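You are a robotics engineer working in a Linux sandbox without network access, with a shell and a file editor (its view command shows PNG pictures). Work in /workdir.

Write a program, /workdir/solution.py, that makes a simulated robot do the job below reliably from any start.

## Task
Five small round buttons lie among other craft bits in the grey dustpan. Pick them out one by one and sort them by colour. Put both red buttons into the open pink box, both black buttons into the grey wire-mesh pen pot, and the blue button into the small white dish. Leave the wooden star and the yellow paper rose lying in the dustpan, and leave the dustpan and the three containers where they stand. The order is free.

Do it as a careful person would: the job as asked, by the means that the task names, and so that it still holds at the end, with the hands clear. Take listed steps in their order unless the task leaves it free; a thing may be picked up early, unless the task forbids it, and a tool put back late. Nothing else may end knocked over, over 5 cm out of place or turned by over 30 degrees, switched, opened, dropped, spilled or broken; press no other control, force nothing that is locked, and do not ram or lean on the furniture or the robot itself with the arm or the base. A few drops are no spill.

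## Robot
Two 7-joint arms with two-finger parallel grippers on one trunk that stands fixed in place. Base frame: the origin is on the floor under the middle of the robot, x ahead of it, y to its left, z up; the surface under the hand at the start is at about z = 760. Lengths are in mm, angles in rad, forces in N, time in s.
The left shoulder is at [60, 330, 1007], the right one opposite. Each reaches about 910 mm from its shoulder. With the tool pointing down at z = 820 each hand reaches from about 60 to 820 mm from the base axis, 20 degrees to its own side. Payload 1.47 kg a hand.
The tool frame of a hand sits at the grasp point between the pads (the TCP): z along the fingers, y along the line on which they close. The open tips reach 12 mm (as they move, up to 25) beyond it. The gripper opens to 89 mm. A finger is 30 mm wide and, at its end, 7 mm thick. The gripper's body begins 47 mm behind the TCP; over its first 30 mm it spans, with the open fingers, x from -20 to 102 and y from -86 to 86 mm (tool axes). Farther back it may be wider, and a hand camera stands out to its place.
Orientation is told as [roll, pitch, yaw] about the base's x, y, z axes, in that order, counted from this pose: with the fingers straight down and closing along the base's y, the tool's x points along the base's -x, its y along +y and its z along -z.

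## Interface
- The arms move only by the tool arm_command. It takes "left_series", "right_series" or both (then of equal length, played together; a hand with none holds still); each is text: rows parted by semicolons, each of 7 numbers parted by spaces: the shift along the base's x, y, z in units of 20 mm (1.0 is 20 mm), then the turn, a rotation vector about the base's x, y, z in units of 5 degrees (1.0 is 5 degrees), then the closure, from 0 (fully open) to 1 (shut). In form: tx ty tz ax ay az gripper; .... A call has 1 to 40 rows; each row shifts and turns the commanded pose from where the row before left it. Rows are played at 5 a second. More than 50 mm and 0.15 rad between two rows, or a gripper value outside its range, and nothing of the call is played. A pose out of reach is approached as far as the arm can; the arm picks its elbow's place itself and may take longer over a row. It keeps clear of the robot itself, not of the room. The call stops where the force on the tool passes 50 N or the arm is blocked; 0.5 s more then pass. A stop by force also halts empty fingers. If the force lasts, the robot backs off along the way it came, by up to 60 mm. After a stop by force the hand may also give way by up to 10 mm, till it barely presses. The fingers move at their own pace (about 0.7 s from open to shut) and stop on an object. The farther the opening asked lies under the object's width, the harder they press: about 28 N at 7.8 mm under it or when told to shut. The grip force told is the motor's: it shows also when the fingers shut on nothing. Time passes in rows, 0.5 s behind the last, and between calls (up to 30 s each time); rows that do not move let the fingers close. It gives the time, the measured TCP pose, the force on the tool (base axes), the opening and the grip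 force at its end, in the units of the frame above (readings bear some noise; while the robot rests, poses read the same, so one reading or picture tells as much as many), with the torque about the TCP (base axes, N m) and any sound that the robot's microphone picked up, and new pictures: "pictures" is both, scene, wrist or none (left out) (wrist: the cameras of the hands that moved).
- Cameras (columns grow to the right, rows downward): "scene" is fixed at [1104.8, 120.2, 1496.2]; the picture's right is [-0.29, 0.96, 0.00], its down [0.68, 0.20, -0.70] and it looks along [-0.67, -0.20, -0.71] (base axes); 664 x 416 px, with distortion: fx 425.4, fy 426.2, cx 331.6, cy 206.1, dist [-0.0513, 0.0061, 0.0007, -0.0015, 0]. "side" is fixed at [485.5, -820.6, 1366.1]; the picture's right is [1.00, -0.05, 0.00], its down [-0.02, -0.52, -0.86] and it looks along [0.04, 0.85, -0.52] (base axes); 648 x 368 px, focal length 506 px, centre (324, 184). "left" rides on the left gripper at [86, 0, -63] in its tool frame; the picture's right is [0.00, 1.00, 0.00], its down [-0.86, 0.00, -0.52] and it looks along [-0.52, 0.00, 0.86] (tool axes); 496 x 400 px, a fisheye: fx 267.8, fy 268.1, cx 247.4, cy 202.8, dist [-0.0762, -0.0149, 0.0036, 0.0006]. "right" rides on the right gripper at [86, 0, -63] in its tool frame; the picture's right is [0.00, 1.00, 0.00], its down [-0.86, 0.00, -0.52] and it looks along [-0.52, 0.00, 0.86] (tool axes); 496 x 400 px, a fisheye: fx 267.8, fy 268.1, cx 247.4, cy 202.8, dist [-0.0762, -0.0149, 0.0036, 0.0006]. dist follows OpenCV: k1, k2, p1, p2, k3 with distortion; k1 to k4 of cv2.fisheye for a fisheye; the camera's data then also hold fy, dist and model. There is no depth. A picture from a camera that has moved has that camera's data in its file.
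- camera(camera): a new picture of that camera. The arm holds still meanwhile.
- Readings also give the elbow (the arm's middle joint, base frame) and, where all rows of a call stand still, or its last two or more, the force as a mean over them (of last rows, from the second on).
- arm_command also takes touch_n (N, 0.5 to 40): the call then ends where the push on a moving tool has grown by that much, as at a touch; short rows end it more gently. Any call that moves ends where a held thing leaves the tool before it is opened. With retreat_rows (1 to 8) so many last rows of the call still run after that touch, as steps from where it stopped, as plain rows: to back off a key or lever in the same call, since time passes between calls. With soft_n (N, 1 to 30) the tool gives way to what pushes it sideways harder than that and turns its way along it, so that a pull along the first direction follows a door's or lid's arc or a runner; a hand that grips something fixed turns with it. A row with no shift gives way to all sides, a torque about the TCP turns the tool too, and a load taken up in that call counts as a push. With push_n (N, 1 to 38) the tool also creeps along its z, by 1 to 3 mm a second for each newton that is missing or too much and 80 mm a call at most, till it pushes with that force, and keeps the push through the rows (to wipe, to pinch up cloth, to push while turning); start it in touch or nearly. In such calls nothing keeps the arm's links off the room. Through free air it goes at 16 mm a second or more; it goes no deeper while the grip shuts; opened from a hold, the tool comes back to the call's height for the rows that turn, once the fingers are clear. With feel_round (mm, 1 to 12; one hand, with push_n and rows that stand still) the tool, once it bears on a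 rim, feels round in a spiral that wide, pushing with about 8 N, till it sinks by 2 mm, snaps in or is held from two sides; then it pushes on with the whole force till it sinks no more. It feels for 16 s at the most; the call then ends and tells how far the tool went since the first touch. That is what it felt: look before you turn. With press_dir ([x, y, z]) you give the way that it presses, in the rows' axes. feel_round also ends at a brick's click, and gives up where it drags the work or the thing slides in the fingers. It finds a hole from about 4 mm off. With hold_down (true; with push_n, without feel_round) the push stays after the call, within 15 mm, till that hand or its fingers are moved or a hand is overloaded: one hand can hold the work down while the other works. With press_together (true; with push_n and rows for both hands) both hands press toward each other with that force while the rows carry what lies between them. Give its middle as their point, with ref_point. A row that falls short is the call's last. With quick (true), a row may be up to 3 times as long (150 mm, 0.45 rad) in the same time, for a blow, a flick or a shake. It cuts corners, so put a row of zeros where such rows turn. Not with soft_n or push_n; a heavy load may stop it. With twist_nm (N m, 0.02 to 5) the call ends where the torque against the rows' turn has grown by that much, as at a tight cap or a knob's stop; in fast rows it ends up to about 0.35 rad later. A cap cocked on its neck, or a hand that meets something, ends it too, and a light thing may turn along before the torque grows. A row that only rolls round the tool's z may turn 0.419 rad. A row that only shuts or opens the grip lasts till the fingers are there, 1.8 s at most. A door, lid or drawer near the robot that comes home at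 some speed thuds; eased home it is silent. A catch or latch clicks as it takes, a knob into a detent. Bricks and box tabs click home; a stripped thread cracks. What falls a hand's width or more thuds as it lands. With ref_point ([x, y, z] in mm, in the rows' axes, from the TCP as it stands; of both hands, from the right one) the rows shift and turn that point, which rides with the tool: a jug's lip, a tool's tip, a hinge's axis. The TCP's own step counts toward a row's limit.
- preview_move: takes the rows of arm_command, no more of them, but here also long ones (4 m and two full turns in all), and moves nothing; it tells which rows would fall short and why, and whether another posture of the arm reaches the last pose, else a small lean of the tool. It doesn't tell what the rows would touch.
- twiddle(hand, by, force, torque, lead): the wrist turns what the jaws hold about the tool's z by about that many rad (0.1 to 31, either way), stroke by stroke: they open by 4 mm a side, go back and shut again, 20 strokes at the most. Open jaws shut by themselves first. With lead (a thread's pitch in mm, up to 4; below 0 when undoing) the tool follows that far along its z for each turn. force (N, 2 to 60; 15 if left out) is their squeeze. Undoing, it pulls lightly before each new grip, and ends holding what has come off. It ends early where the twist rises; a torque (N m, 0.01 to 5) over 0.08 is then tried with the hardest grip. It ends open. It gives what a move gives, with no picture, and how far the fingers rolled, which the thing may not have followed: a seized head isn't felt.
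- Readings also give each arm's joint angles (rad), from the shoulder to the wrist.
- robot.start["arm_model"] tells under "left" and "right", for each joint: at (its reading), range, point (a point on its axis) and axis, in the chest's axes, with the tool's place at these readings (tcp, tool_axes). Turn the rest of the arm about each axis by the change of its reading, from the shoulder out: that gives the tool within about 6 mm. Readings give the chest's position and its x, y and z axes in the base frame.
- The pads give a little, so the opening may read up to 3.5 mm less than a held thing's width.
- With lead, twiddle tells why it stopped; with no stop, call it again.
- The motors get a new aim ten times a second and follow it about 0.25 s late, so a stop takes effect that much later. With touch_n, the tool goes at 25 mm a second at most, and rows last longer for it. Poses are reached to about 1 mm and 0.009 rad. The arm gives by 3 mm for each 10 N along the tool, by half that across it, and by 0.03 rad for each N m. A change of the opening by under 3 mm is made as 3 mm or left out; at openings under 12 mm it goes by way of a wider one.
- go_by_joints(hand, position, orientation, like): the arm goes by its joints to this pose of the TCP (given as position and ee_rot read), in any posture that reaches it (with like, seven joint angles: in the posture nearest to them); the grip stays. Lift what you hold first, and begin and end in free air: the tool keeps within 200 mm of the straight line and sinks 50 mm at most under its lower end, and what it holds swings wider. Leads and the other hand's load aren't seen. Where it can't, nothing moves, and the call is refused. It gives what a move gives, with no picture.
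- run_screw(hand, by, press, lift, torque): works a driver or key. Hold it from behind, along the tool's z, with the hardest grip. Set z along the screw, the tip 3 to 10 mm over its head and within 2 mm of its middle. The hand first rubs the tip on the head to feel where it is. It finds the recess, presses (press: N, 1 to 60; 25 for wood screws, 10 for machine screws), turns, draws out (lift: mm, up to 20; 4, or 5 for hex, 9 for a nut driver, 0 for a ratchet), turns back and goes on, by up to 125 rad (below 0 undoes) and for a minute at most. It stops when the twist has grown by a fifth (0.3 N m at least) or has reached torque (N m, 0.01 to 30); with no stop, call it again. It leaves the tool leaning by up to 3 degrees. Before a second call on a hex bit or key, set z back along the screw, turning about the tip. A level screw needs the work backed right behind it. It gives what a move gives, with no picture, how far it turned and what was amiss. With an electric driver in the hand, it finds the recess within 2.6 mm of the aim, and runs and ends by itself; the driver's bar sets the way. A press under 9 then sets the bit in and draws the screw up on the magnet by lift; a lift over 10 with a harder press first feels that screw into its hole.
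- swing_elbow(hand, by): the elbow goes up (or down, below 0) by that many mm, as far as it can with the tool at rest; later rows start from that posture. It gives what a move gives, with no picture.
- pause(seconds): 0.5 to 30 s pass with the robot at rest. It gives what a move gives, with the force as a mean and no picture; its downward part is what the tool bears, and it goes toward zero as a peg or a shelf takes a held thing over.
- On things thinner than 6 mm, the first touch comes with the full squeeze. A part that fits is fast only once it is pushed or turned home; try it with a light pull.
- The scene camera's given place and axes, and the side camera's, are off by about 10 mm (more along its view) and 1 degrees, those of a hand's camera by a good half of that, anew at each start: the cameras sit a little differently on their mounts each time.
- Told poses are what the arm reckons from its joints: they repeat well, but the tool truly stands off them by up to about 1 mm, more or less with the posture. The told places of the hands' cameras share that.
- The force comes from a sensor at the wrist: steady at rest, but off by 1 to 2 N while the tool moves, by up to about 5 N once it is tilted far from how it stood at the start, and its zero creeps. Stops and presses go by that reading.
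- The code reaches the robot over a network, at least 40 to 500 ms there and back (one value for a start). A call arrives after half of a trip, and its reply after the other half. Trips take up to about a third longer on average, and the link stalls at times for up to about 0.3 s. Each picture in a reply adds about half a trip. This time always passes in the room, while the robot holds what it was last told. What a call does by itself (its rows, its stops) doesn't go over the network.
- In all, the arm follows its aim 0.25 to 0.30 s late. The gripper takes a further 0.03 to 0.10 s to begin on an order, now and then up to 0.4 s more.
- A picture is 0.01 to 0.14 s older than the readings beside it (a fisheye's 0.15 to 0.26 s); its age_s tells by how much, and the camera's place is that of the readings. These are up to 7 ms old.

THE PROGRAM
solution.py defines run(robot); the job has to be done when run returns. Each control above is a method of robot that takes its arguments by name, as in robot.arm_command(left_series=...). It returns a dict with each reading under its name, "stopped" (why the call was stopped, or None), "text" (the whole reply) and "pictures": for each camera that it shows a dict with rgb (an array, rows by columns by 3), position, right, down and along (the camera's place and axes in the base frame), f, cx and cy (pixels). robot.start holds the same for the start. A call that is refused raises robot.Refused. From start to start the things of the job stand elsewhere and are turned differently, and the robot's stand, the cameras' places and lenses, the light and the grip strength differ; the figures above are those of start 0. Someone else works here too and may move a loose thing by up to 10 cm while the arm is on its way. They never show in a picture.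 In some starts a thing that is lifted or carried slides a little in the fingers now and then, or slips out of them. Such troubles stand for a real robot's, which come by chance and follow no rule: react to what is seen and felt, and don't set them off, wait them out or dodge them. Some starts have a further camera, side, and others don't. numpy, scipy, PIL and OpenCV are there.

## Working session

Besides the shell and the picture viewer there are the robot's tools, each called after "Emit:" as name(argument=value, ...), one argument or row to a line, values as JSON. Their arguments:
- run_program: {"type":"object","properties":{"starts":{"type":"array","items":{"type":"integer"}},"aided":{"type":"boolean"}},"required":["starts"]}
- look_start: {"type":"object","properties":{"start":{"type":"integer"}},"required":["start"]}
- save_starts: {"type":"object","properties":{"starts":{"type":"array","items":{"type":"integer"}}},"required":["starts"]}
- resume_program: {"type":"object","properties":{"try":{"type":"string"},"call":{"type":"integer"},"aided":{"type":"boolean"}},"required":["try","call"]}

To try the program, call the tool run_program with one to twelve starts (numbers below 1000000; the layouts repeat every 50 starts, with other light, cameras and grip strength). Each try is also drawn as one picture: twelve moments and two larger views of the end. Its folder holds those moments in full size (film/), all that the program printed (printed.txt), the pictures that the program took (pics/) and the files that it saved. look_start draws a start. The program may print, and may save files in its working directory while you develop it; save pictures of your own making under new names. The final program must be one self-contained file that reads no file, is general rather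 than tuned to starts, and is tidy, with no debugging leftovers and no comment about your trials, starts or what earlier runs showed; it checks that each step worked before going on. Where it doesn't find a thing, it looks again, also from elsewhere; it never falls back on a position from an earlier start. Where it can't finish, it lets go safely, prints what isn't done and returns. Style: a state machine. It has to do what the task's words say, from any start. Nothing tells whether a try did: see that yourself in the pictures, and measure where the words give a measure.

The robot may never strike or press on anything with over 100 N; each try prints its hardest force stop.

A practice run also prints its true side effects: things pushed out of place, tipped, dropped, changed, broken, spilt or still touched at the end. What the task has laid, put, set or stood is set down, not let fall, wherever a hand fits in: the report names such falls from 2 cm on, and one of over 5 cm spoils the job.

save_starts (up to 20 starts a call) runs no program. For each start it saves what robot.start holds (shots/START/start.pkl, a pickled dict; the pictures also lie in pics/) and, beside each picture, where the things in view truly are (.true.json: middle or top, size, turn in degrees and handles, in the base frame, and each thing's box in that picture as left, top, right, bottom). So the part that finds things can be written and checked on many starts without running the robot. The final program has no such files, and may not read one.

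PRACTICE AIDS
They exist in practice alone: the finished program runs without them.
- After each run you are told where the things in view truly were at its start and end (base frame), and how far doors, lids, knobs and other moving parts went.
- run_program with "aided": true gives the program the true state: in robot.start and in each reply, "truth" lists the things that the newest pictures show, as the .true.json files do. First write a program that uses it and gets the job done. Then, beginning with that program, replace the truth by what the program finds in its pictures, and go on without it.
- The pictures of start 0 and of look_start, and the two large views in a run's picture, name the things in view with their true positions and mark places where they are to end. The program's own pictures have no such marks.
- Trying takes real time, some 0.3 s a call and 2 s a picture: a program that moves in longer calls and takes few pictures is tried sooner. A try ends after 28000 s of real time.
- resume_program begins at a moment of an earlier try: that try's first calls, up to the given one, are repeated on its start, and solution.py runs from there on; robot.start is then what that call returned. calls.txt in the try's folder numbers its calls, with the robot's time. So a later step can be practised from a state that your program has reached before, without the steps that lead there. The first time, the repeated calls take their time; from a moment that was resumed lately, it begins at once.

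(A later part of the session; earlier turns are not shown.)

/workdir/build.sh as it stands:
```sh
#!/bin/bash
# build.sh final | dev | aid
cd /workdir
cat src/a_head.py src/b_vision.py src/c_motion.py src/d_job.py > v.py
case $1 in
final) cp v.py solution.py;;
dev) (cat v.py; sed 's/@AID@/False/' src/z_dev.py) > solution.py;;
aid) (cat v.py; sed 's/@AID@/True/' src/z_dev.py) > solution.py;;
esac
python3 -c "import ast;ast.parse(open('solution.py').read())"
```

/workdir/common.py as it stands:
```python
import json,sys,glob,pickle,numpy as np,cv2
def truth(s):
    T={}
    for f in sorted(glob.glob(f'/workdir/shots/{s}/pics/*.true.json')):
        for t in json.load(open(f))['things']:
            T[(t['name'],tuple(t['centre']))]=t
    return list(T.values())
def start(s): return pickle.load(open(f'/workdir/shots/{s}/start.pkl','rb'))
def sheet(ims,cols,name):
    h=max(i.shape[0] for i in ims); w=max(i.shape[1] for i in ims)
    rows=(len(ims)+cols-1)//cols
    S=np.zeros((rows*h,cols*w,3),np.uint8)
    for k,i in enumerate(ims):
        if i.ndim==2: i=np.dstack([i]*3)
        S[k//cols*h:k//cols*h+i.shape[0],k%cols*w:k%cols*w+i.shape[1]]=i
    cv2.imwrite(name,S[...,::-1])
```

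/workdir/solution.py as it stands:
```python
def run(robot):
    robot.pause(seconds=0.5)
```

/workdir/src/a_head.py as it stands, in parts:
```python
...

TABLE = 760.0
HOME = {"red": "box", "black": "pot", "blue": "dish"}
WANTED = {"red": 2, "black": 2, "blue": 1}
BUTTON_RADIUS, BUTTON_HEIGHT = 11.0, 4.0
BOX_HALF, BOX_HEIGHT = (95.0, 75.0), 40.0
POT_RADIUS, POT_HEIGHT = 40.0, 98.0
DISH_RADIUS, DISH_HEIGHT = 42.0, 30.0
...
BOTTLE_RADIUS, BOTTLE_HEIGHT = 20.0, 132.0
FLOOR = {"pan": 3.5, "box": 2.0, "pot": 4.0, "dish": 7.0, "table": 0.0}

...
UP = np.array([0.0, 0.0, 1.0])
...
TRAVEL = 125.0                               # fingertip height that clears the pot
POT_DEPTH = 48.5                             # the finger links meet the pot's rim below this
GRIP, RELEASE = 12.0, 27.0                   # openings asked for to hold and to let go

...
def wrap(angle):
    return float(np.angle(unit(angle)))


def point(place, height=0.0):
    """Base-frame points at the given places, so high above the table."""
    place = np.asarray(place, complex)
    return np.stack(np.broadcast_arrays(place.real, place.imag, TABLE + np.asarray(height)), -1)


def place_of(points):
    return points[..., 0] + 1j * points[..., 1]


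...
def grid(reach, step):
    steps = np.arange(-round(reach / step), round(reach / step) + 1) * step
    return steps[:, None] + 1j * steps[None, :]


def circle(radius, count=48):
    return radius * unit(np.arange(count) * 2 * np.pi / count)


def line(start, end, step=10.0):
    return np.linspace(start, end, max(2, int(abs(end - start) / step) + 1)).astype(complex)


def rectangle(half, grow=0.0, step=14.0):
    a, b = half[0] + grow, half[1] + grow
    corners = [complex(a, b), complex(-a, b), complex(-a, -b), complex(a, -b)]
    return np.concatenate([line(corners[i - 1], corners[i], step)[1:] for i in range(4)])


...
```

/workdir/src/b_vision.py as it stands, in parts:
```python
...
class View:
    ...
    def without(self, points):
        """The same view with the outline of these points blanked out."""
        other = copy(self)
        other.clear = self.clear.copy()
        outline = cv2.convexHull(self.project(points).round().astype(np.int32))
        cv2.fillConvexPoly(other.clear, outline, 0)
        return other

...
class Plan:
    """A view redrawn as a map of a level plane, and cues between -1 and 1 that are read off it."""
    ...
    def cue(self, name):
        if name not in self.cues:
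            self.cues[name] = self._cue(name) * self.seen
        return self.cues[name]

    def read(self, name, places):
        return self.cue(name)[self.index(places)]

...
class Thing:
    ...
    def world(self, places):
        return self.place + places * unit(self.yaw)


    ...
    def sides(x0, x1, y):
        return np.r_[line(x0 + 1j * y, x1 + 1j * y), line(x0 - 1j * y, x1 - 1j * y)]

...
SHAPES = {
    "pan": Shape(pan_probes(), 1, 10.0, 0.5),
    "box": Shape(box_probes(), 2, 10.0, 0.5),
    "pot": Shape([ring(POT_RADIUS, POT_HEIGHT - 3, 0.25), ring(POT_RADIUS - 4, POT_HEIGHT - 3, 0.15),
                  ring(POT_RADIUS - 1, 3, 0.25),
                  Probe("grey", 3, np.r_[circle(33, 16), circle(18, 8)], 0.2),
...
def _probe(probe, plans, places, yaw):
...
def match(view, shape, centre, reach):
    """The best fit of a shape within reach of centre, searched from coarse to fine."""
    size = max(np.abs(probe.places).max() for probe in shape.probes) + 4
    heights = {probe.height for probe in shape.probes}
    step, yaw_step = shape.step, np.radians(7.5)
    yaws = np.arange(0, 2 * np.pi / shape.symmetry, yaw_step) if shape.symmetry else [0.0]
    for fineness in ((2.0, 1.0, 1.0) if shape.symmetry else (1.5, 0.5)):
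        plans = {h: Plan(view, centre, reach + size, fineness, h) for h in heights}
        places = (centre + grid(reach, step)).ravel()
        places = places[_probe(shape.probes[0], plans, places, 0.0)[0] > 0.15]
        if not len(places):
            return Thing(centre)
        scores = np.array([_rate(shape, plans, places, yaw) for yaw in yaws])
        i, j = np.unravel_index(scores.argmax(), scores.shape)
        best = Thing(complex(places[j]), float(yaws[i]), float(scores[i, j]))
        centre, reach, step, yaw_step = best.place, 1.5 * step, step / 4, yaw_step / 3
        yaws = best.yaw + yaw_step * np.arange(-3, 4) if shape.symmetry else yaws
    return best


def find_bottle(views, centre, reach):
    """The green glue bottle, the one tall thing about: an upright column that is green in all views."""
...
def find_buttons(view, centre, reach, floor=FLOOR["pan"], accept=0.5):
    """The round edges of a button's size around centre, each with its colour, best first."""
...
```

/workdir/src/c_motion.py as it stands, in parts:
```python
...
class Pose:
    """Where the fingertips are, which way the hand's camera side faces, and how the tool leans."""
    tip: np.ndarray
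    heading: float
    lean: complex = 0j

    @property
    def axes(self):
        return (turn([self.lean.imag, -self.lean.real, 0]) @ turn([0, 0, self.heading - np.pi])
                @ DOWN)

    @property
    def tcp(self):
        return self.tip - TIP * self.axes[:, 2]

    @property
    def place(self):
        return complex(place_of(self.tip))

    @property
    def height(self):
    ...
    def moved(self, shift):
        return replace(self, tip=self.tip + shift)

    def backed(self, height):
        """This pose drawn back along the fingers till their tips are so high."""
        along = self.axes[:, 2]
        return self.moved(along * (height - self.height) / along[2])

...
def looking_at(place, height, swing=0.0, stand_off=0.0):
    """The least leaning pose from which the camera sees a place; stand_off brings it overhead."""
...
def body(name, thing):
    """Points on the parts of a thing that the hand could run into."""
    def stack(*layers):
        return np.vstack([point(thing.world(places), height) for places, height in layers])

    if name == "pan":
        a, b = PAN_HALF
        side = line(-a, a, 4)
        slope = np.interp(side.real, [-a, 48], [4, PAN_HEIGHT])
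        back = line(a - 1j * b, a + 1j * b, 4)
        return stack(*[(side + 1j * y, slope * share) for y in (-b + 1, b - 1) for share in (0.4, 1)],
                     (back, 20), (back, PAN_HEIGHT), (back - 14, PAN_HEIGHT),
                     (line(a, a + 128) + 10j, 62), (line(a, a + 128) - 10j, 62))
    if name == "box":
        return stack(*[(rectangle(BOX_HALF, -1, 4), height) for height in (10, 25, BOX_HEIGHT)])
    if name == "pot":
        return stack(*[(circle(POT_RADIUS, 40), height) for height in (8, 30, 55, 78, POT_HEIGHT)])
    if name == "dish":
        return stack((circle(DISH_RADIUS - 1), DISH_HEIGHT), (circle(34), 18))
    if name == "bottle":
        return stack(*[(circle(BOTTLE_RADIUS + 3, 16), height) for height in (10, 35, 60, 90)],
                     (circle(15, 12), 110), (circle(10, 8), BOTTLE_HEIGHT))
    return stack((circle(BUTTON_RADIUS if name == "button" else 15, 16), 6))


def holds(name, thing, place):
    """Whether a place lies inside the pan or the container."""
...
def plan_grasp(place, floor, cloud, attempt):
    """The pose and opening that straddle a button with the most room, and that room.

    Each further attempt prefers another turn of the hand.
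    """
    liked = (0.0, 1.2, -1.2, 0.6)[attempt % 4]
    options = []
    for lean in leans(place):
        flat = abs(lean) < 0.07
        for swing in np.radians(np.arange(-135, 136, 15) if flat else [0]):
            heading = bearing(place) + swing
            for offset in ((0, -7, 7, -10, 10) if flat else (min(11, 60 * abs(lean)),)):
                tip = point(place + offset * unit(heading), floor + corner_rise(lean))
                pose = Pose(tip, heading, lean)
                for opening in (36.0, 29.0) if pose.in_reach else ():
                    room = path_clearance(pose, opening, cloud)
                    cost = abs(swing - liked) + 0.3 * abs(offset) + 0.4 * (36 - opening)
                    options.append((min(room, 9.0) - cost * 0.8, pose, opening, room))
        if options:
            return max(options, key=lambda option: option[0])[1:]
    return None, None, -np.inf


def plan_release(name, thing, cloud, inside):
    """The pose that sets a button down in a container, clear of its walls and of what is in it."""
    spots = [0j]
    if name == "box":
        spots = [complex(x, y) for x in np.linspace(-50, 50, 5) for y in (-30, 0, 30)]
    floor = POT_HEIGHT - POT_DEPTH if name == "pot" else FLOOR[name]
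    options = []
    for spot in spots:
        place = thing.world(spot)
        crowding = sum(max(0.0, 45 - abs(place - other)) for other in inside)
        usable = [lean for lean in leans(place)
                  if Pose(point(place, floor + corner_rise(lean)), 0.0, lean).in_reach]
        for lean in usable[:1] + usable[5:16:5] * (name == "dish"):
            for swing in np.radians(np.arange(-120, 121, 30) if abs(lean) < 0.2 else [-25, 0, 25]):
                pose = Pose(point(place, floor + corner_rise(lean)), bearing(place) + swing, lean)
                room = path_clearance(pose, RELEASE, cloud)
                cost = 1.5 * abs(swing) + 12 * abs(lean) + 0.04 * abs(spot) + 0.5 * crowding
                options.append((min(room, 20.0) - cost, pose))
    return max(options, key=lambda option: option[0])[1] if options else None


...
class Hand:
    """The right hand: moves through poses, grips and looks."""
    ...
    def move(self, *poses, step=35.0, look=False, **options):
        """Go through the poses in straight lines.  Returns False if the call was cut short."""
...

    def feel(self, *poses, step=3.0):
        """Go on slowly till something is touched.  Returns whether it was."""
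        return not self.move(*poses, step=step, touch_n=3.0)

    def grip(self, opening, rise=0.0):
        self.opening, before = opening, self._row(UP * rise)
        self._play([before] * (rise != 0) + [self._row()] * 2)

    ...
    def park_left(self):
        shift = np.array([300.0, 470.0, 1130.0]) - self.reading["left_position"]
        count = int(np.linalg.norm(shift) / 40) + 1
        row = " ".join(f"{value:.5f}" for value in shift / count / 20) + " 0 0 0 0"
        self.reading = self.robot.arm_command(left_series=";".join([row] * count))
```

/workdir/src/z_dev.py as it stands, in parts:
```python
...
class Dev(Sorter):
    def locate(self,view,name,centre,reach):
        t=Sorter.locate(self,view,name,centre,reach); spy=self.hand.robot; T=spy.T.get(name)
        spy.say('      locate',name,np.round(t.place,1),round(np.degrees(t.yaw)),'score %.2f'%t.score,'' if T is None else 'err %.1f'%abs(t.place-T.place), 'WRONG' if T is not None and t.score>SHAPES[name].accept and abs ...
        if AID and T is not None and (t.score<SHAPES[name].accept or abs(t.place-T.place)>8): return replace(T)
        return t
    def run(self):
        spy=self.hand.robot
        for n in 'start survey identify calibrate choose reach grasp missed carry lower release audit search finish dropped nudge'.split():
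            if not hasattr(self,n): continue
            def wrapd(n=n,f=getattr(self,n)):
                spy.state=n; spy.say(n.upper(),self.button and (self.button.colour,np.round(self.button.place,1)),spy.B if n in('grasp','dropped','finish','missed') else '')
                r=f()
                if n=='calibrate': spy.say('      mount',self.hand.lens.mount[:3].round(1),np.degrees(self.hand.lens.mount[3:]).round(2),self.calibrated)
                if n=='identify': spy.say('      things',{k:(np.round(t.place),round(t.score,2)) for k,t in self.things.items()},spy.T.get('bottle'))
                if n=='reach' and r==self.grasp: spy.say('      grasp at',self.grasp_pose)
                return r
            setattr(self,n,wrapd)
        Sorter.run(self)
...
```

```bash
cd /workdir && sed 's/np.complex128//g; s/np.float64//g' runs/006_start1/trace.txt | cut -c1-150 | head -150
```

```text
    0 0.0 [352.7, -171.0, 1094.8] w 88.7 Fz 0.0 P  
START None 
    1 2.2 [352.8, -171.3, 1094.6] w 88.7 Fz -0.1   
    2 3.6 [352.7, -171.1, 1094.8] w 36.0 Fz -0.1   
SURVEY None 
    3 8.9 [340.2, -169.3, 1084.2] w 36.0 Fz -0.1 P  
    4 11.8 [469.6, 110.5, 1085.9] w 36.0 Fz 0.0 P  
    5 14.9 [599.4, -200.8, 1084.3] w 36.0 Fz 0.3 P  
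    6 17.1 [713.8, -73.9, 1084.3] w 36.0 Fz -0.2 P  
IDENTIFY None 
      locate pan (421.9+17.5j) 90 score 0.91 err 1.9 
      locate pan (118.8+143.8j) 179 score 0.65 err 326.8 WRONG
      locate pan (426.2+18.8j) 91 score 0.71 err 6.5 
      locate pan (160+256.2j) 182 score 0.55 err 353.3 WRONG
      things {'pan': ((420+17j), 1.0)} Thing(place=(875-275j), yaw=-1.8325957145940461, score=1.0, colour=None)
CALIBRATE None 
    7 21.7 [419.4, 16.9, 974.5] w 36.0 Fz -0.2 P  
      locate pan (417.5+15.8j) 89 score 0.76 err 2.8 
    8 25.4 [387.5, 15.6, 914.9] w 36.0 Fz -0.1 P  
    9 29.3 [447.7, -3.7, 914.8] w 36.0 Fz 0.3 P  
   10 32.6 [417.6, 35.8, 920.7] w 36.0 Fz 0.1 P  
      mount [-1.2 -2.2  3.9] [-0.22 -0.24 -0.35] True
IDENTIFY None 
      locate pan (418.1+18.8j) 90 score 0.92 err 2.6 
      locate pan (117.5+180j) 180 score 0.67 err 343.6 WRONG
      locate pan (434.4+19.4j) 91 score 0.73 err 14.6 WRONG
      locate pan (156.2+256.2j) 182 score 0.55 err 356.1 WRONG
      locate box (394.4-508.8j) 88 score 0.51 err 584.8 WRONG
      locate box (641.9+21.9j) 90 score 0.62 err 1.9 
      locate box (641.2+23.8j) 90 score 0.61 err 2.2 
      locate box (638.8+21.2j) 90 score 0.65 err 1.5 
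      locate pot (576-193.5j) 0 score 0.57 err 1.5 
      locate pot (579-202j) 0 score 0.63 err 7.6 
      locate pot (575-196j) 0 score 0.68 err 1.4 
      locate pot (753-198.5j) 0 score 0.38 err 177.0 
      locate dish (319+180.5j) 0 score 0.55 err 573.0 WRONG
      locate dish (754-197j) 0 score 0.83 err 3.2 
      locate dish (752.5-196.5j) 0 score 0.80 err 1.6 
      locate dish (752.5-198j) 0 score 0.76 err 2.5 
      things {'pan': ((420+17j), 1.0), 'box': ((640+22j), 1.0), 'pot': ((576-195j), 1.0), 'dish': ((751-196j), 1.0), 'bottle': ((875-264j), 0.17)} Thi
CHOOSE None 
   11 42.5 [420.5, 17.6, 949.8] w 36.0 Fz 0.2 P  
      locate pan (420+18.9j) 90 score 0.79 err 1.9 
      locate box (635-10.5j) 94 score 0.47 err 32.9 
      locate pot (581-203j) 0 score 0.59 err 9.4 WRONG
REACH ('black', (420.6+12.5j)) 
   12 44.1 [421.1, 12.3, 910.8] w 36.0 Fz 0.4   
   13 47.8 [420.6, 12.5, 836.1] w 36.0 Fz 0.6   
   14 48.8 [420.6, 12.6, 836.5] w 36.0 Fz 0.3 P  
      grasp at Pose(tip=array([419.94391765,  11.51250132, 763.5       ]), heading=(0.7596670110990886), lean=(0j))
GRASP ('black', (420.6+12.5j)) [[480.0, 72.0, 765.0, 0], [360.0, 72.0, 765.0, 0], [360.0, 2.0, 766.0, 0], [420.0, 12.0, 766.0, 0], [480.0, 2.0, 766.0,
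   15 50.9 [419.8, 11.4, 801.4] w 36.0 Fz 0.2   
   16 53.3 [420.1, 11.6, 789.2] w 36.0 Fz 0.9  stopped in row 9 (right hand): the force on the tool changed by as much as was asked; the commanded  
   17 54.8 [420.2, 11.4, 789.8] w 21.6 Fz 2.4   
   18 56.0 [419.8, 11.4, 799.3] w 21.6 Fz 0.0   
CARRY ('black', (420.6+12.5j)) 
   19 59.4 [576.3, -195.9, 945.0] w 21.6 Fz 0.2 P  
      locate pot (575.5-192.5j) 0 score 0.60 err 2.5 
      locate pan (417.5+20.8j) 90 score 0.64 err 4.5 
      locate box (637.5+24.5j) 89 score 0.56 err 3.5 
      locate pot (575.5-192.5j) 0 score 0.60 err 2.5 
      locate dish (730.5-226.5j) 0 score 0.45 err 36.7 
LOWER ('black', (420.6+12.5j)) 
   20 61.0 [575.8, -191.9, 909.5] w 21.6 Fz 0.2   
   21 61.9 [575.2, -192.9, 909.0] w 21.6 Fz 0.4   
   22 62.9 [575.1, -192.4, 908.8] w 21.6 Fz 0.2 P  
      locate pot (576.5-196j) 0 score 0.59 err 1.1 
   23 66.5 [576.2, -196.8, 843.7] w 21.6 Fz 0.2   
   24 68.1 [577.1, -195.5, 835.3] w 21.6 Fz 0.3   
RELEASE ('black', (420.6+12.5j)) 
   25 69.2 [577.1, -195.5, 835.5] w 21.6 Fz 0.4 P  
   26 70.5 [577.2, -195.4, 835.8] w 26.5 Fz 1.1   
   27 72.7 [508.5, -213.8, 919.2] w 26.8 Fz 0.2 P  
      locate pot (575.5-193j) 0 score 0.60 err 2.1 
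CHOOSE ('black', (420.6+12.5j)) 
   28 75.5 [417.2, 20.9, 950.5] w 26.8 Fz 0.0 P  
      locate pan (420+18.2j) 90 score 0.80 err 1.2 
      locate box (635-9.9j) 90 score 0.47 err 32.3 
      locate pot (579-203.5j) 0 score 0.61 err 9.0 WRONG
REACH ('black', (359.9+2.3j)) 
   29 77.3 [359.9, 1.3, 909.8] w 35.6 Fz 0.4   
   30 80.9 [360.2, 3.4, 836.8] w 35.6 Fz 0.1   
   31 81.9 [360.1, 3.4, 837.0] w 35.6 Fz 0.1 P  
      grasp at Pose(tip=array([359.76293846,   1.62825067, 763.5       ]), heading=(0.8366228412927093), lean=(0j))
GRASP ('black', (359.9+2.3j)) [[480.0, 72.0, 765.0, 0], [360.0, 72.0, 765.0, 0], [360.0, 2.0, 766.0, 0], [579.0, -198.0, 766.0, 0], [480.0, 2.0, 766.0
   32 84.0 [360.3, 1.2, 802.7] w 35.6 Fz 0.5   
   33 86.5 [360.0, 1.6, 789.2] w 35.6 Fz 0.9  stopped in row 9 (right hand): the force on the tool changed by as much as was asked; the commanded  
   34 88.2 [360.2, 1.8, 789.9] w 22.0 Fz 2.0   
   35 89.4 [360.0, 1.3, 799.1] w 22.0 Fz 0.1   
CARRY ('black', (359.9+2.3j)) 
   36 93.1 [576.4, -194.9, 945.2] w 22.0 Fz 0.2 P  
      locate pot (576-193j) 0 score 0.61 err 2.0 
      locate pan (415+19.5j) 90 score 0.63 err 5.6 
      locate box (636.9+23.2j) 89 score 0.57 err 3.4 
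      locate pot (576-193j) 0 score 0.61 err 2.0 
      locate dish (732-227.5j) 0 score 0.46 err 36.8 
LOWER ('black', (359.9+2.3j)) 
   37 94.7 [575.9, -192.6, 909.4] w 22.0 Fz 0.3   
   38 95.5 [575.9, -194.0, 908.6] w 22.0 Fz 0.3   
   39 96.5 [575.9, -194.0, 908.7] w 22.0 Fz 0.2 P  
      locate pot (577-197j) 0 score 0.61 err 2.2 
   40 100.1 [577.9, -196.4, 844.0] w 22.0 Fz 0.3   
   41 101.8 [576.1, -197.0, 834.0] w 22.0 Fz 0.5   
RELEASE ('black', (359.9+2.3j)) 
   42 102.8 [576.3, -197.0, 834.4] w 22.0 Fz 0.4 P  
   43 103.9 [576.4, -196.5, 835.6] w 26.5 Fz 2.8   
   44 106.2 [509.6, -215.2, 918.7] w 26.8 Fz 0.2 P  
      locate pot (580.5-197j) 0 score 0.61 err 3.6 
CHOOSE ('black', (359.9+2.3j)) 
   45 109.0 [414.5, 19.3, 950.5] w 26.8 Fz 0.3 P  
      locate pan (418.8+18.9j) 90 score 0.80 err 2.3 
      locate box (634.4-9.9j) 90 score 0.45 err 32.4 
      locate pot (581-203.5j) 0 score 0.61 err 8.5 WRONG
REACH ('blue', (480.9+2.9j)) 
   46 110.8 [482.1, 3.8, 909.8] w 35.6 Fz 0.4   
   47 114.3 [479.8, 1.8, 836.3] w 35.6 Fz 0.4   
   48 115.4 [479.9, 1.9, 836.6] w 35.6 Fz 0.3 P  
      grasp at Pose(tip=array([479.61206293,   1.9752375 , 763.5       ]), heading=(0.6692184681243266), lean=(0j))
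GRASP ('blue', (480.9+2.9j)) [[480.0, 72.0, 765.0, 0], [360.0, 73.0, 765.0, 0], [569.0, -190.0, 769.0, 15], [580.0, -199.0, 766.0, 0], [480.0, 2.0, 76
   49 117.5 [479.6, 1.9, 802.2] w 35.6 Fz 0.4   
   50 119.9 [479.9, 2.2, 789.4] w 35.6 Fz 0.7  stopped in row 9 (right hand): the force on the tool changed by as much as was asked; the commanded  
   51 121.3 [480.1, 2.0, 790.1] w 21.6 Fz 2.0   
   52 122.6 [480.3, 1.9, 799.3] w 21.6 Fz -0.2   
CARRY ('blue', (480.9+2.9j)) 
   53 126.4 [745.4, -197.8, 909.6] w 21.6 Fz -0.1 P  
      locate dish (752-197j) 0 score 0.71 err 1.4 
      locate box (636.9+23.9j) 90 score 0.54 err 3.6 
      locate pot (677.5-76j) 0 score 0.14 err 156.5 
      locate dish (752-197j) 0 score 0.71 err 1.4 
LOWER ('blue', (480.9+2.9j)) 
   54 127.7 [751.9, -196.4, 910.3] w 21.6 Fz -0.6   
   55 131.2 [751.9, -197.4, 839.4] w 21.6 Fz 0.2   
   56 132.3 [751.9, -197.4, 839.5] w 21.6 Fz 0.2 P  
      locate dish (752.5-196.5j) 0 score 0.61 err 1.6 
   57 134.8 [752.5, -197.1, 801.6] w 21.6 Fz 0.4   
   58 136.8 [753.2, -196.3, 794.2] w 21.6 Fz 1.1  stopped in row 7 (right hand): the force on the tool changed by as much as was asked; the commanded 
RELEASE ('blue', (480.9+2.9j)) 
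   59 137.9 [753.2, -196.3, 794.2] w 21.6 Fz 0.7 P  
   60 139.4 [753.1, -196.1, 795.5] w 26.5 Fz 0.2   
   61 141.4 [746.5, -198.2, 919.6] w 26.5 Fz 0.5 P  
      locate dish (752-196.5j) 0 score 0.69 err 1.1 
CHOOSE ('blue', (480.9+2.9j)) 
   62 145.0 [418.7, 19.5, 949.5] w 26.5 Fz 0.3 P  
      locate pan (420.6+18.9j) 90 score 0.79 err 2.0 
      locate box (630.6-10.5j) 92 score 0.47 err 33.8 
      locate pot (582-204j) 0 score 0.61 err 9.4 WRONG
REACH ('red', (480.9+73.8j)) 
   63 147.4 [481.4, 73.5, 910.3] w 35.6 Fz 0.5   
   64 151.1 [481.2, 73.9, 837.1] w 35.6 Fz 0.1   
   65 152.2 [481.4, 73.9, 837.5] w 35.6 Fz 0.4 P  
```

```bash
cd /workdir && sed 's/np.complex128//g; s/np.float64//g' runs/006_start1/trace.txt | grep -v locate | cut -c1-130 | tail -n +104
```

```text
CARRY ('red', (480.9+73.8j)) 
   70 161.2 [500.8, 65.5, 910.1] w 11.5 Fz 0.1 P stopped in row 5 (right hand): the held thing left the tool; the commanded pose i
DROPPED ('red', (480.9+73.8j)) [[479.0, 74.0, 765.0, 0], [360.0, 73.0, 765.0, 0], [569.0, -190.0, 769.0, 15], [580.0, -199.0, 766.
   71 162.8 [500.8, 65.6, 909.9] w 35.6 Fz 0.1   
CHOOSE ('red', (480.9+73.8j)) 
   72 164.6 [501.2, 65.6, 950.2] w 35.6 Fz 0.2 P  
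REACH ('red', (479.5+75.2j)) 
   73 167.0 [480.0, 75.1, 910.5] w 35.6 Fz 0.3   
   74 170.8 [479.6, 75.0, 836.4] w 35.6 Fz 0.3   
   75 171.9 [479.5, 74.9, 836.1] w 35.6 Fz 0.3 P  
      grasp at Pose(tip=array([479.16764916,  74.21113519, 763.5       ]), heading=(1.291708740586517), lean=(0j))
GRASP ('red', (479.5+75.2j)) [[479.0, 74.0, 765.0, 0], [360.0, 73.0, 765.0, 0], [569.0, -190.0, 769.0, 15], [580.0, -199.0, 766.0,
   76 174.0 [479.8, 74.4, 802.5] w 35.6 Fz 0.5   
   77 176.5 [478.4, 74.6, 788.9] w 35.6 Fz 0.9  stopped in row 10 (right hand): the force on the tool changed by as much as was as
   78 177.8 [478.4, 74.7, 789.5] w 21.6 Fz 2.2   
   79 179.0 [478.6, 73.9, 798.4] w 21.6 Fz 0.1   
CARRY ('red', (479.5+75.2j)) 
   80 182.1 [641.1, 23.3, 910.0] w 21.6 Fz 0.5 P  
LOWER ('red', (479.5+75.2j)) 
   81 183.7 [641.6, 26.2, 910.3] w 21.6 Fz 0.4   
   82 186.8 [641.9, 26.1, 849.7] w 21.6 Fz 0.5   
   83 187.8 [641.7, 26.1, 849.7] w 21.6 Fz 0.4 P  
   84 191.1 [642.1, 25.5, 797.6] w 21.6 Fz 0.7   
   85 193.1 [642.1, 26.1, 788.5] w 21.6 Fz 0.8  stopped in row 7 (right hand): the force on the tool changed by as much as was ask
RELEASE ('red', (479.5+75.2j)) 
   86 194.1 [642.2, 26.1, 788.5] w 21.6 Fz 0.6 P  
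   87 195.6 [642.1, 26.0, 789.5] w 26.5 Fz 0.5   
   88 197.7 [642.0, 22.1, 919.9] w 26.5 Fz 0.2 P  
CHOOSE ('red', (479.5+75.2j)) 
   89 200.3 [420.7, 16.7, 949.9] w 26.5 Fz 0.3 P  
   90 203.4 [420.1, 18.8, 949.7] w 26.5 Fz -0.1 P  
REACH ('red', (360.9+73.9j)) 
   91 206.8 [360.6, 74.0, 910.6] w 35.6 Fz 0.5   
   92 210.4 [361.1, 74.4, 836.1] w 35.6 Fz 0.4   
   93 211.5 [360.9, 74.1, 835.9] w 35.6 Fz 0.3 P  
      grasp at Pose(tip=array([360.43142699,  72.56631072, 763.5       ]), heading=(1.1923127217601304), lean=(0j))
GRASP ('red', (360.9+73.9j)) [[641.0, 26.0, 764.0, 0], [360.0, 73.0, 765.0, 0], [569.0, -190.0, 769.0, 15], [580.0, -199.0, 766.0,
   94 213.6 [360.7, 72.4, 802.5] w 35.6 Fz 0.5   
   95 216.1 [360.5, 72.9, 788.9] w 35.6 Fz 1.1  stopped in row 9 (right hand): the force on the tool changed by as much as was ask
   96 217.5 [360.4, 72.8, 789.5] w 21.6 Fz 2.3   
   97 218.8 [360.9, 72.3, 798.6] w 21.6 Fz 0.4   
CARRY ('red', (360.9+73.9j)) 
   98 222.3 [632.6, 24.2, 910.1] w 11.5 Fz 0.1 P stopped in row 13 (right hand): the held thing left the tool; the commanded pose 
DROPPED ('red', (360.9+73.9j)) [[641.0, 26.0, 764.0, 0], [594.0, 37.0, 764.0, 180], [569.0, -190.0, 769.0, 15], [580.0, -199.0, 76
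   99 223.6 [632.6, 24.2, 910.0] w 35.6 Fz 0.2   
CHOOSE ('red', (360.9+73.9j)) 
  100 225.0 [632.4, 23.8, 949.6] w 35.6 Fz 0.5 P  
  101 228.1 [632.8, 25.4, 950.6] w 35.6 Fz 0.4 P  
  102 232.8 [632.9, 23.6, 950.9] w 35.6 Fz 0.2 P  
CHOOSE ('red', (360.9+73.9j)) 
  103 235.6 [418.0, 17.5, 950.2] w 35.6 Fz 0.2 P  
  104 238.7 [419.4, 18.9, 950.1] w 35.6 Fz 0.2 P  
  105 243.3 [419.4, 19.5, 950.4] w 35.6 Fz 0.3 P  
AUDIT ('red', (360.9+73.9j)) 
  106 246.7 [643.3, 25.9, 920.6] w 35.6 Fz 0.0 P  
  107 249.6 [509.0, -213.8, 919.7] w 35.6 Fz 0.1 P  
  108 252.1 [745.9, -197.4, 919.6] w 35.6 Fz 0.6 P  
FINISH ('red', (360.9+73.9j)) [[641.0, 26.0, 764.0, 0], [594.0, 37.0, 764.0, 180], [569.0, -190.0, 769.0, 15], [580.0, -199.0, 766
  109 255.1 [449.8, -199.9, 1065.2] w 35.6 Fz 0.3   
```

```bash
cd /workdir && python3 -c "
from common import *
import collections
R=collections.defaultdict(list)
for s in range(50):
    for t in truth(s):
        R[t['name']].append(t['centre'][:2]+[t['yaw']])
for k,v in R.items():
    v=np.array(v); print('%-16s'%k,len(v),v.min(0),v.max(0))
"; cat runs/006_start1/printed.txt | tail -12; ls runs/006_start1
```

```text
the red button left the fingers
the red button left the fingers
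all buttons sorted
cpu 18 misses 0
calls.txt
film
film.png
log.pkl
pics
printed.txt
solution.py
trace.txtTraceback (most recent call last):
  File "<string>", line 7, in <module>
    R[t['name']].append(t['centre'][:2]+[t['yaw']])
                                         ~^^^^^^^
KeyError: 'yaw'
```

```bash
cd /workdir && python3 -c "
from common import *
import collections
R=collections.defaultdict(list)
for s in range(50):
    for t in truth(s):
        R[t['name']].append(t['centre'][:2]+[t.get('yaw',0)])
for k,v in R.items():
    v=np.array(v); print('%-16s'%k,len(v),v.min(0),v.max(0))
"
```

```text
button           250 [247. -82. -90.] [608. 235. -90.]
gift box         50 [ 576. -184. -176.] [843. 185. 165.]
pen pot          50 [ 262. -407. -177.] [743.  27. 170.]
bead dish        50 [ 484. -259. -179.] [915.  33. 180.]
rolled paper rose 52 [ 307. -635.  -90.] [635. 250. -90.]
dustpan          50 [307.  -4. -90.] [548. 243. -90.]
masking tape roll 36 [ 420. -400.  -90.] [ 520. -300.  -90.]
wooden star      45 [407. -44. -90.] [647. 203. -90.]
gift box lid     3 [ 340. -600.  -90.] [ 390. -550.  -90.]
green paper sheet 2 [ 650. -418.    0.] [ 650. -418.    0.]
lake photo       1 [565. 565.   0.] [565. 565.   0.]
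cardboard dress cut-out 1 [655. 435. -85.] [655. 435. -85.]
```

```bash
cd /workdir && python3 - <<'EOF'
import re
p='src/a_head.py'; s=open(p).read()
s=s.replace('TABLE = 760.0\n','TABLE, TABLE_EDGE = 760.0, 230.0             # its height, and where it begins in front of the robot\n')
open(p,'w').write(s)
p='src/b_vision.py'; s=open(p).read()
s=s.replace('''        places = places[_probe(shape.probes[0], plans, places, 0.0)[0] > 0.15]
''','''        likely = _probe(shape.probes[0], plans, places, 0.0)[0] > 0.15
        places = places[likely & (places.real > TABLE_EDGE)]
''')
open(p,'w').write(s)
p='src/c_motion.py'; s=open(p).read()
s=s.replace('''        return stack((circle(DISH_RADIUS - 1), DISH_HEIGHT), (circle(34), 18))''','''        return stack((circle(DISH_RADIUS - 1), DISH_HEIGHT), (circle(35), 19), (circle(29), 13))''')
s=s.replace('''    def feel(self, *poses, step=3.0):
        """Go on slowly till something is touched.  Returns whether it was."""
        return not self.move(*poses, step=step, touch_n=3.0)
''','''    def feel(self, *poses, step=5.0, look=False):
        """Go on slowly till something is touched.  Returns whether it was."""
        return not self.move(*poses, step=step, look=look, touch_n=3.0)

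    def touch_down(self, pose, overshoot):
        """Feel the way down to a pose, and more gently for the last of it and a little beyond."""
        if self.hand_is_above(pose, 14) and self.feel(pose.backed(pose.height + 12)):
            return True
        return self.feel(pose.moved(-overshoot * UP), step=2.0)
'''.replace("self.hand_is_above(pose, 14)","self.pose.height > pose.height + 14"))
open(p,'w').write(s)
EOF
cat > src/d_job.py <<'EOF'

# --------------------------------------------------------------------------------------- job

SURVEY = (340 - 170j, 470 + 110j, 600 - 200j, 800 - 40j)
WORK_AREA = (580 - 50j, 420.0)
MAX_STEPS = 160


class Sorter:
    """The state machine.  Each state is a method that returns the next state, or None at the end."""

    def __init__(self, robot):
        self.hand = Hand(robot)
        self.things = {}                                  # pan, containers and bottle, by name
        self.placed = {name: [] for name in HOME.values()}    # where in each a button was set down
        self.counted = {colour: 0 for colour in HOME}     # buttons known to be in their container
        self.survey_views = []
        self.rounds = {"survey": 0, "calibrate": 0, "search": 0}
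        self.calibrated = False
        self.button = None                                # the one being fetched
        self.bits = np.empty((0, 3))                      # points on the small things around it
        self.target = None                                # the pose to grasp or release at
        self.lost_at = None                               # where to look for a button astray
        self.slipped = set()                              # colours of which one left the fingers
        self.misses = []                                  # places where a grasp failed
        self.problems = []

    # ---- helpers

    def obstacles(self):
        return np.vstack([body(name, thing) for name, thing in self.things.items()])

    def surface(self, place):
        for name in ("pot", "dish", "box", "pan"):
            if name in self.things and holds(name, self.things[name], place):
                return name
        return "table"

    def misses_at(self, place):
        return sum(abs(place - miss) < 15 for miss in self.misses)

    def travel(self, goal, via=(), look=False):
        """Go to a pose, or to above it, by way of the travel height."""
        here, height = self.hand.pose, TRAVEL
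        route = polyline([here.place, *via, goal.place])
        if "bottle" in self.things and np.abs(route - self.things["bottle"].place).min() < 70:
            height = BOTTLE_HEIGHT + 15
        poses = [here.backed(height)] if here.height < height - 3 else []
        poses += [looking_at(place, height) for place in via]
        poses += [goal.backed(max(goal.height, height))]
        return self.hand.move(*poses, look=look)

    def look(self, place, height, swing=0.0, stand_off=0.0):
        self.travel(looking_at(place, height, swing, stand_off), look=True)
        return self.hand.view()

    def locate(self, view, name, centre, reach):
        if name == "dish" and "pot" in self.things:
            pot = self.things["pot"].world(circle(POT_RADIUS + 4, 24))
            view = view.without(np.vstack([point(pot), point(pot, POT_HEIGHT)]))
        return match(view, SHAPES[name], centre, reach)

    def track(self, view, name, aside=False):
        """Find a thing again near where it last was.  Returns whether it was seen.

        One that is seen from aside is only updated if it has clearly been moved.
        """
        known, shape = self.things[name], SHAPES[name]
        found = self.locate(view, name, known.place, 125)
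        if found.score < shape.accept + 0.1 * aside:
            return False
        if shape.symmetry:
            found.yaw = known.yaw + wrap((found.yaw - known.yaw) * shape.symmetry) / shape.symmetry
        if not aside or abs(found.place - known.place) > 18:
            self.things[name] = found
        return True

    def track_around(self, view, place):
        for name in SHAPES:
            distance = abs(self.things[name].place - place)
            if distance < 300:
                self.track(view, name, aside=distance > 90)

    def astray(self, button):
        """Whether a button is still to be fetched: it is not in its container, or it fell in."""
        name = self.surface(button.place)
        if name == "pot" or self.misses_at(button.place) >= 4:
            return False
        if name != HOME.get(button.colour):
            return True
        local = self.things[name].local(button.place)
        return button.colour in self.slipped and all(abs(local - spot) > 12
                                                     for spot in self.placed[name])

    def note_bits(self, view):
        """Remember the other buttons and the yellow bits around the chosen button."""
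        centre = self.button.place
        plan = Plan(view, centre, 60, 2.0, 8)
        places = (centre + grid(60, 2.0))[plan.cue("yellow") > 0]
        others = [body("button", b) for b in find_buttons(view, centre, 60)
                  if abs(b.place - centre) > 12]
        self.bits = np.vstack([point(places[np.abs(places - centre) > 13], 8), *others])

    def detour(self, start, end):
        """A way point, if one is needed, so that no button is carried over a wrong pot or dish."""
        shun = [self.things[name].place for name in ("pot", "dish")
                if name != HOME[self.button.colour]]

        def cost(via):
            route = [start, *via, end]
            return np.abs(np.diff(route)).sum() + sum(
                30 * max(0.0, 80 - np.abs(polyline(route) - place).min()) for place in shun)

        beside = [[place + offset] for place in shun for offset in circle(110, 12)]
        edge = min(start.real, end.real) - 10
        return min([[]] + [via for via in beside if via[0].real > edge], key=cost)

    def contents(self, colour, enough):
        """The buttons of a colour in their container, seen from more sides till they are enough."""
        name, best = HOME[colour], []
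        for swing in (0.0, 0.9, -0.9):
            view = self.look(self.things[name].place, TRAVEL + 10, swing, 70 * (name == "pot"))
            self.track(view, name)
            thing = self.things[name]
            seen = [b for b in find_buttons(view, thing.place, 120, FLOOR[name])
                    if b.colour == colour and holds(name, thing, b.place)]
            best = max(best, seen, key=len)
            if len(best) >= enough:
                break
        return best

    # ---- states

    def start(self):
        self.hand.park_left()
        self.hand.grip(OPEN)
        return self.survey

    def survey(self):
        """Photograph the table from above; later rounds do it from other sides."""
        self.rounds["survey"] += 1
        if self.rounds["survey"] > 5:
            self.problems.append("the dustpan or a container could not be found")
            return self.finish
        swing, height = ((0.0, 300), (-0.9, 240), (0.9, 240))[(self.rounds["survey"] - 1) % 3]
        self.survey_views = [self.look(place, height, swing) for place in SURVEY]
        return self.identify

    def identify(self):
        """Find the dustpan in the survey and, once the camera is calibrated, the rest."""
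        for name in SHAPES if self.calibrated else ("pan",):
            found = max((self.locate(view, name, *WORK_AREA) for view in self.survey_views),
                        key=lambda thing: thing.score)
            if found.score < SHAPES[name].accept:
                return self.survey
            self.things[name] = found
        if not self.calibrated:
            return self.calibrate
        bottle = find_bottle(self.survey_views, self.things["dish"].place, 260)
        if bottle.score > 0.0:
            self.things["bottle"] = bottle
        return self.choose if self.hand.empty else self.carry

    def calibrate(self):
        """See the buttons from several sides, to learn how the camera sits on the hand."""
        self.rounds["calibrate"] += 1
        twist = 0.4 * (self.rounds["calibrate"] - 1)
        views = []
        for spot, height, swing in ((0, 190, 0.0), (30j, 130, 1.4), (-20 - 30j, 130, -0.2),
                                    (20, 135, -1.6)):
            views.append(self.look(self.things["pan"].world(spot), height, swing - twist))
            if len(views) == 1 and not self.track(views[0], "pan"):
                return self.survey
        agreed = calibrate(self.hand.lens, views, self.things["pan"].place)
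        self.calibrated = agreed or self.rounds["calibrate"] >= 3
        return self.identify if self.calibrated else self.calibrate

    def choose(self):
        """Look for a button to fetch: where one was lost, or else in the dustpan."""
        lost_at, self.lost_at = self.lost_at, None
        for swing in (0.0, -1.0, 1.0):
            place = self.things["pan"].place if lost_at is None else lost_at
            view = self.look(place, 165, swing)
            self.track_around(view, place)
            if lost_at is None:
                place = self.things["pan"].place
            strays = [b for b in find_buttons(view, place, 170) if self.astray(b)]
            clear = [b for b in strays if b.colour in HOME]
            if clear:
                self.button = min(clear, key=lambda b: (self.misses_at(b.place),
                                                        abs(b.place - place)))
                self.note_bits(view)
                return self.reach
            if self.counted == WANTED and not strays:
                break
        return self.audit if lost_at is None else self.choose

    def reach(self):
        """Bring the open fingers over the button, and aim them from close by."""
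        place = self.button.place
        floor = FLOOR[self.surface(place)]
        pose, opening, room = plan_grasp(place, floor, np.vstack([self.obstacles(), self.bits]),
                                         self.misses_at(place))
        if room < -2:
            return self.missed
        self.hand.opening = opening
        if not self.travel(pose) or self.hand.feel(pose.backed(52), look=True):
            return self.missed
        near = [b for b in find_buttons(self.hand.view(), place, 20, floor, accept=0.4)
                if b.colour in (self.button.colour, "glare")]
        if not near or abs(near[0].place - place) > 8:
            return self.missed
        self.target = pose.moved(point(near[0].place) - point(place))
        return self.grasp

    def grasp(self):
        """Touch down beside the button, pinch it by its edge and lift it."""
        if not self.hand.touch_down(self.target, 6) or self.hand.pose.height > self.target.height + 7:
            return self.missed
        if self.surface(self.button.place) == "dish":
            self.hand.grip(2 * BUTTON_RADIUS + 2)
            self.hand.touch_down(self.target, 3)
        self.hand.grip(GRIP)
        if not self.hand.holding:
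            self.hand.grip(RELEASE)
            return self.missed
        self.hand.move(self.hand.pose.moved(10 * UP), step=5)
        return self.carry

    def missed(self):
        self.misses.append(self.button.place)
        if self.surface(self.button.place) != "pan":
            self.lost_at = self.button.place
        return self.choose

    def carry(self):
        """Take the button to above its container and find that again."""
        name = HOME[self.button.colour]
        for height, swing in ((TRAVEL + 35 * (name == "pot"), 0.0), (210, 0.5), (210, -0.7)):
            place = self.things[name].place
            if self.hand.holding:
                self.travel(looking_at(place, height, swing),
                            self.detour(self.hand.pose.place, place), look=True)
            if not self.hand.holding:
                return self.dropped
            view = self.hand.view()
            if self.track(view, name):
                self.track_around(view, place)
                return self.aim
        return self.survey

    def aim(self):
        """Come down to just above the rim, and correct the aim from there."""
        name = HOME[self.button.colour]
        before = self.things[name]
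        pose = plan_release(name, before, self.obstacles(), self.placed[name])
        if pose is None:
            self.problems.append(f"the {name} is out of reach")
            return self.finish
        arrived = self.travel(pose) and not self.hand.feel(pose.backed(RIM[name] + 25), look=True)
        if not self.hand.holding:
            return self.dropped
        if not arrived or not self.track(self.hand.view(), name):
            return self.carry
        shift = self.things[name].place - before.place
        if abs(shift) > 10:
            return self.carry
        self.target = pose if name == "box" else pose.moved(point(shift) - point(0))
        return self.lower

    def lower(self):
        """Go down till the button touches the floor or, in the pot, as deep as the hand fits."""
        name = HOME[self.button.colour]
        if not self.hand.feel(self.target.backed(RIM[name] + 12)):
            self.hand.touch_down(self.target, 0 if name == "pot" else 4)
        error = self.hand.pose.tip - self.target.tip
        if not self.hand.holding:
            return self.release if name == "pot" or error[2] < 15 else self.dropped
        if abs(place_of(error)) > 8 or error[2] > (3.5 if name == "pot" else 14):
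            return self.carry
        return self.release

    def release(self):
        """Let go, and see from above that the button lies in its container."""
        colour = self.button.colour
        name, spot = HOME[colour], self.hand.pose.place
        self.hand.grip(RELEASE, rise=0.0 if name == "pot" else 1.0)
        seen = self.contents(colour, 1 if name == "pot" else self.counted[colour] + 1)
        if seen:
            nearest = min(seen, key=lambda b: abs(b.place - spot))
            self.placed[name].append(self.things[name].local(nearest.place))
        self.counted[colour] = self.counted[colour] + 1 if seen and name == "pot" else len(seen)
        if not seen or any(self.astray(b) for b in seen):
            self.lost_at = spot
        return self.choose

    def dropped(self):
        print(f"a {self.button.colour} button slipped out of the fingers")
        self.slipped.add(self.button.colour)
        self.lost_at = self.hand.pose.place
        self.hand.grip(OPEN)
        return self.choose

    def audit(self):
        """The dustpan is empty: check that every container holds what it should."""
        for colour, name in HOME.items():
            hidden = name == "pot" and self.counted[colour] >= WANTED[colour]
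            seen = self.contents(colour, 1 if hidden else WANTED[colour])
            self.counted[colour] = WANTED[colour] if hidden and seen else len(seen)
            fallen = [b for b in seen if self.astray(b)]
            if fallen:
                self.lost_at = fallen[0].place
                return self.choose
        return self.search if self.missing() else self.finish

    def missing(self):
        return [colour for colour in HOME if self.counted[colour] < WANTED[colour]]

    def search(self):
        """Comb the table for a button that is still missing."""
        self.rounds["search"] += 1
        if self.rounds["search"] > 3:
            return self.finish
        places = [complex(x, y) for x in (330, 540, 750) for y in (-340, -120, 100, 320)]
        while places:
            place = min(places, key=lambda p: abs(p - self.hand.pose.place))
            places.remove(place)
            view = self.look(place, 210, (0.0, -0.8, 0.8)[self.rounds["search"] - 1])
            for button in find_buttons(view, place, 200):
                if button.colour in self.missing() and self.astray(button):
                    self.lost_at = button.place
                    return self.choose
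        return self.search

    def finish(self):
        """Put down whatever is still held, take the hand clear and say what is left undone."""
        if self.hand.holding:
            pose = looking_at(self.things["pan"].world(-20), FLOOR["pan"])
            self.travel(pose)
            self.hand.touch_down(pose, 4)
            self.hand.grip(RELEASE, rise=1.0)
        self.travel(looking_at(450 - 200j, 280))
        return None

    def run(self):
        state = self.start
        for step in range(MAX_STEPS + 1):
            if step == MAX_STEPS:
                self.problems.append("gave up after too many attempts")
                state = self.finish
            try:
                state = state()
            except self.hand.robot.Refused as refusal:
                self.problems.append(f"the robot refused a move ({refusal})")
                state = None if state == self.finish else self.finish
            if state is None:
                break
        self.problems += [f"only {self.counted[colour]} of {WANTED[colour]} {colour} seen in the "
                          f"{HOME[colour]}" for colour in self.missing()]
        print("not done: " + "; ".join(self.problems) if self.problems else "all buttons sorted")


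def run(robot):
    Sorter(robot).run()
EOF
python3 - <<'EOF'
p='/workdir/src/a_head.py'; s=open(p).read()
s=s.replace('''GRIP, RELEASE = 12.0, 27.0                   # openings asked for to hold and to let go''','''OPEN, GRIP, RELEASE = 36.0, 12.0, 27.0       # openings asked for: to straddle, hold and let go''')
s=s.replace('''FLOOR = {''','''RIM = {"box": BOX_HEIGHT, "pot": POT_HEIGHT, "dish": DISH_HEIGHT}
FLOOR = {''')
s=s.replace('''def rectangle(''','''def polyline(corners):
    return np.concatenate([line(a, b) for a, b in zip(corners, corners[1:])])


def rectangle(''')
open(p,'w').write(s)
p='/workdir/src/c_motion.py'; s=open(p).read()
s=s.replace('''                for opening in (36.0, 29.0) if''','''                for opening in (OPEN, 29.0) if''').replace("0.4 * (36 - opening)","0.4 * (OPEN - opening)")
s=s.replace('''def plan_release(name, thing, cloud, inside):''','''def plan_release(name, thing, cloud, taken):''')
s=s.replace('''45 - abs(place - other)) for other in inside)''','''45 - abs(spot - other)) for other in taken)''')
s=s.replace('''    @property
    def holding(self):
        return self.opening == GRIP and''','''    @property
    def empty(self):
        return self.opening != GRIP

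    @property
    def holding(self):
        return not self.empty and''')
open(p,'w').write(s)
p='/workdir/src/z_dev.py'; s=open(p).read()
s=s.replace("carry lower release","carry aim lower release").replace("self.grasp_pose","self.target")
s=s.replace("(t.score<SHAPES[name].accept or abs(t.place-T.place)>8): return replace(T)","reach>200 and t.score<SHAPES[name].accept and False: return replace(T)")
open(p,'w').write(s)
EOF
./build.sh dev
```

```text
(no output)
```

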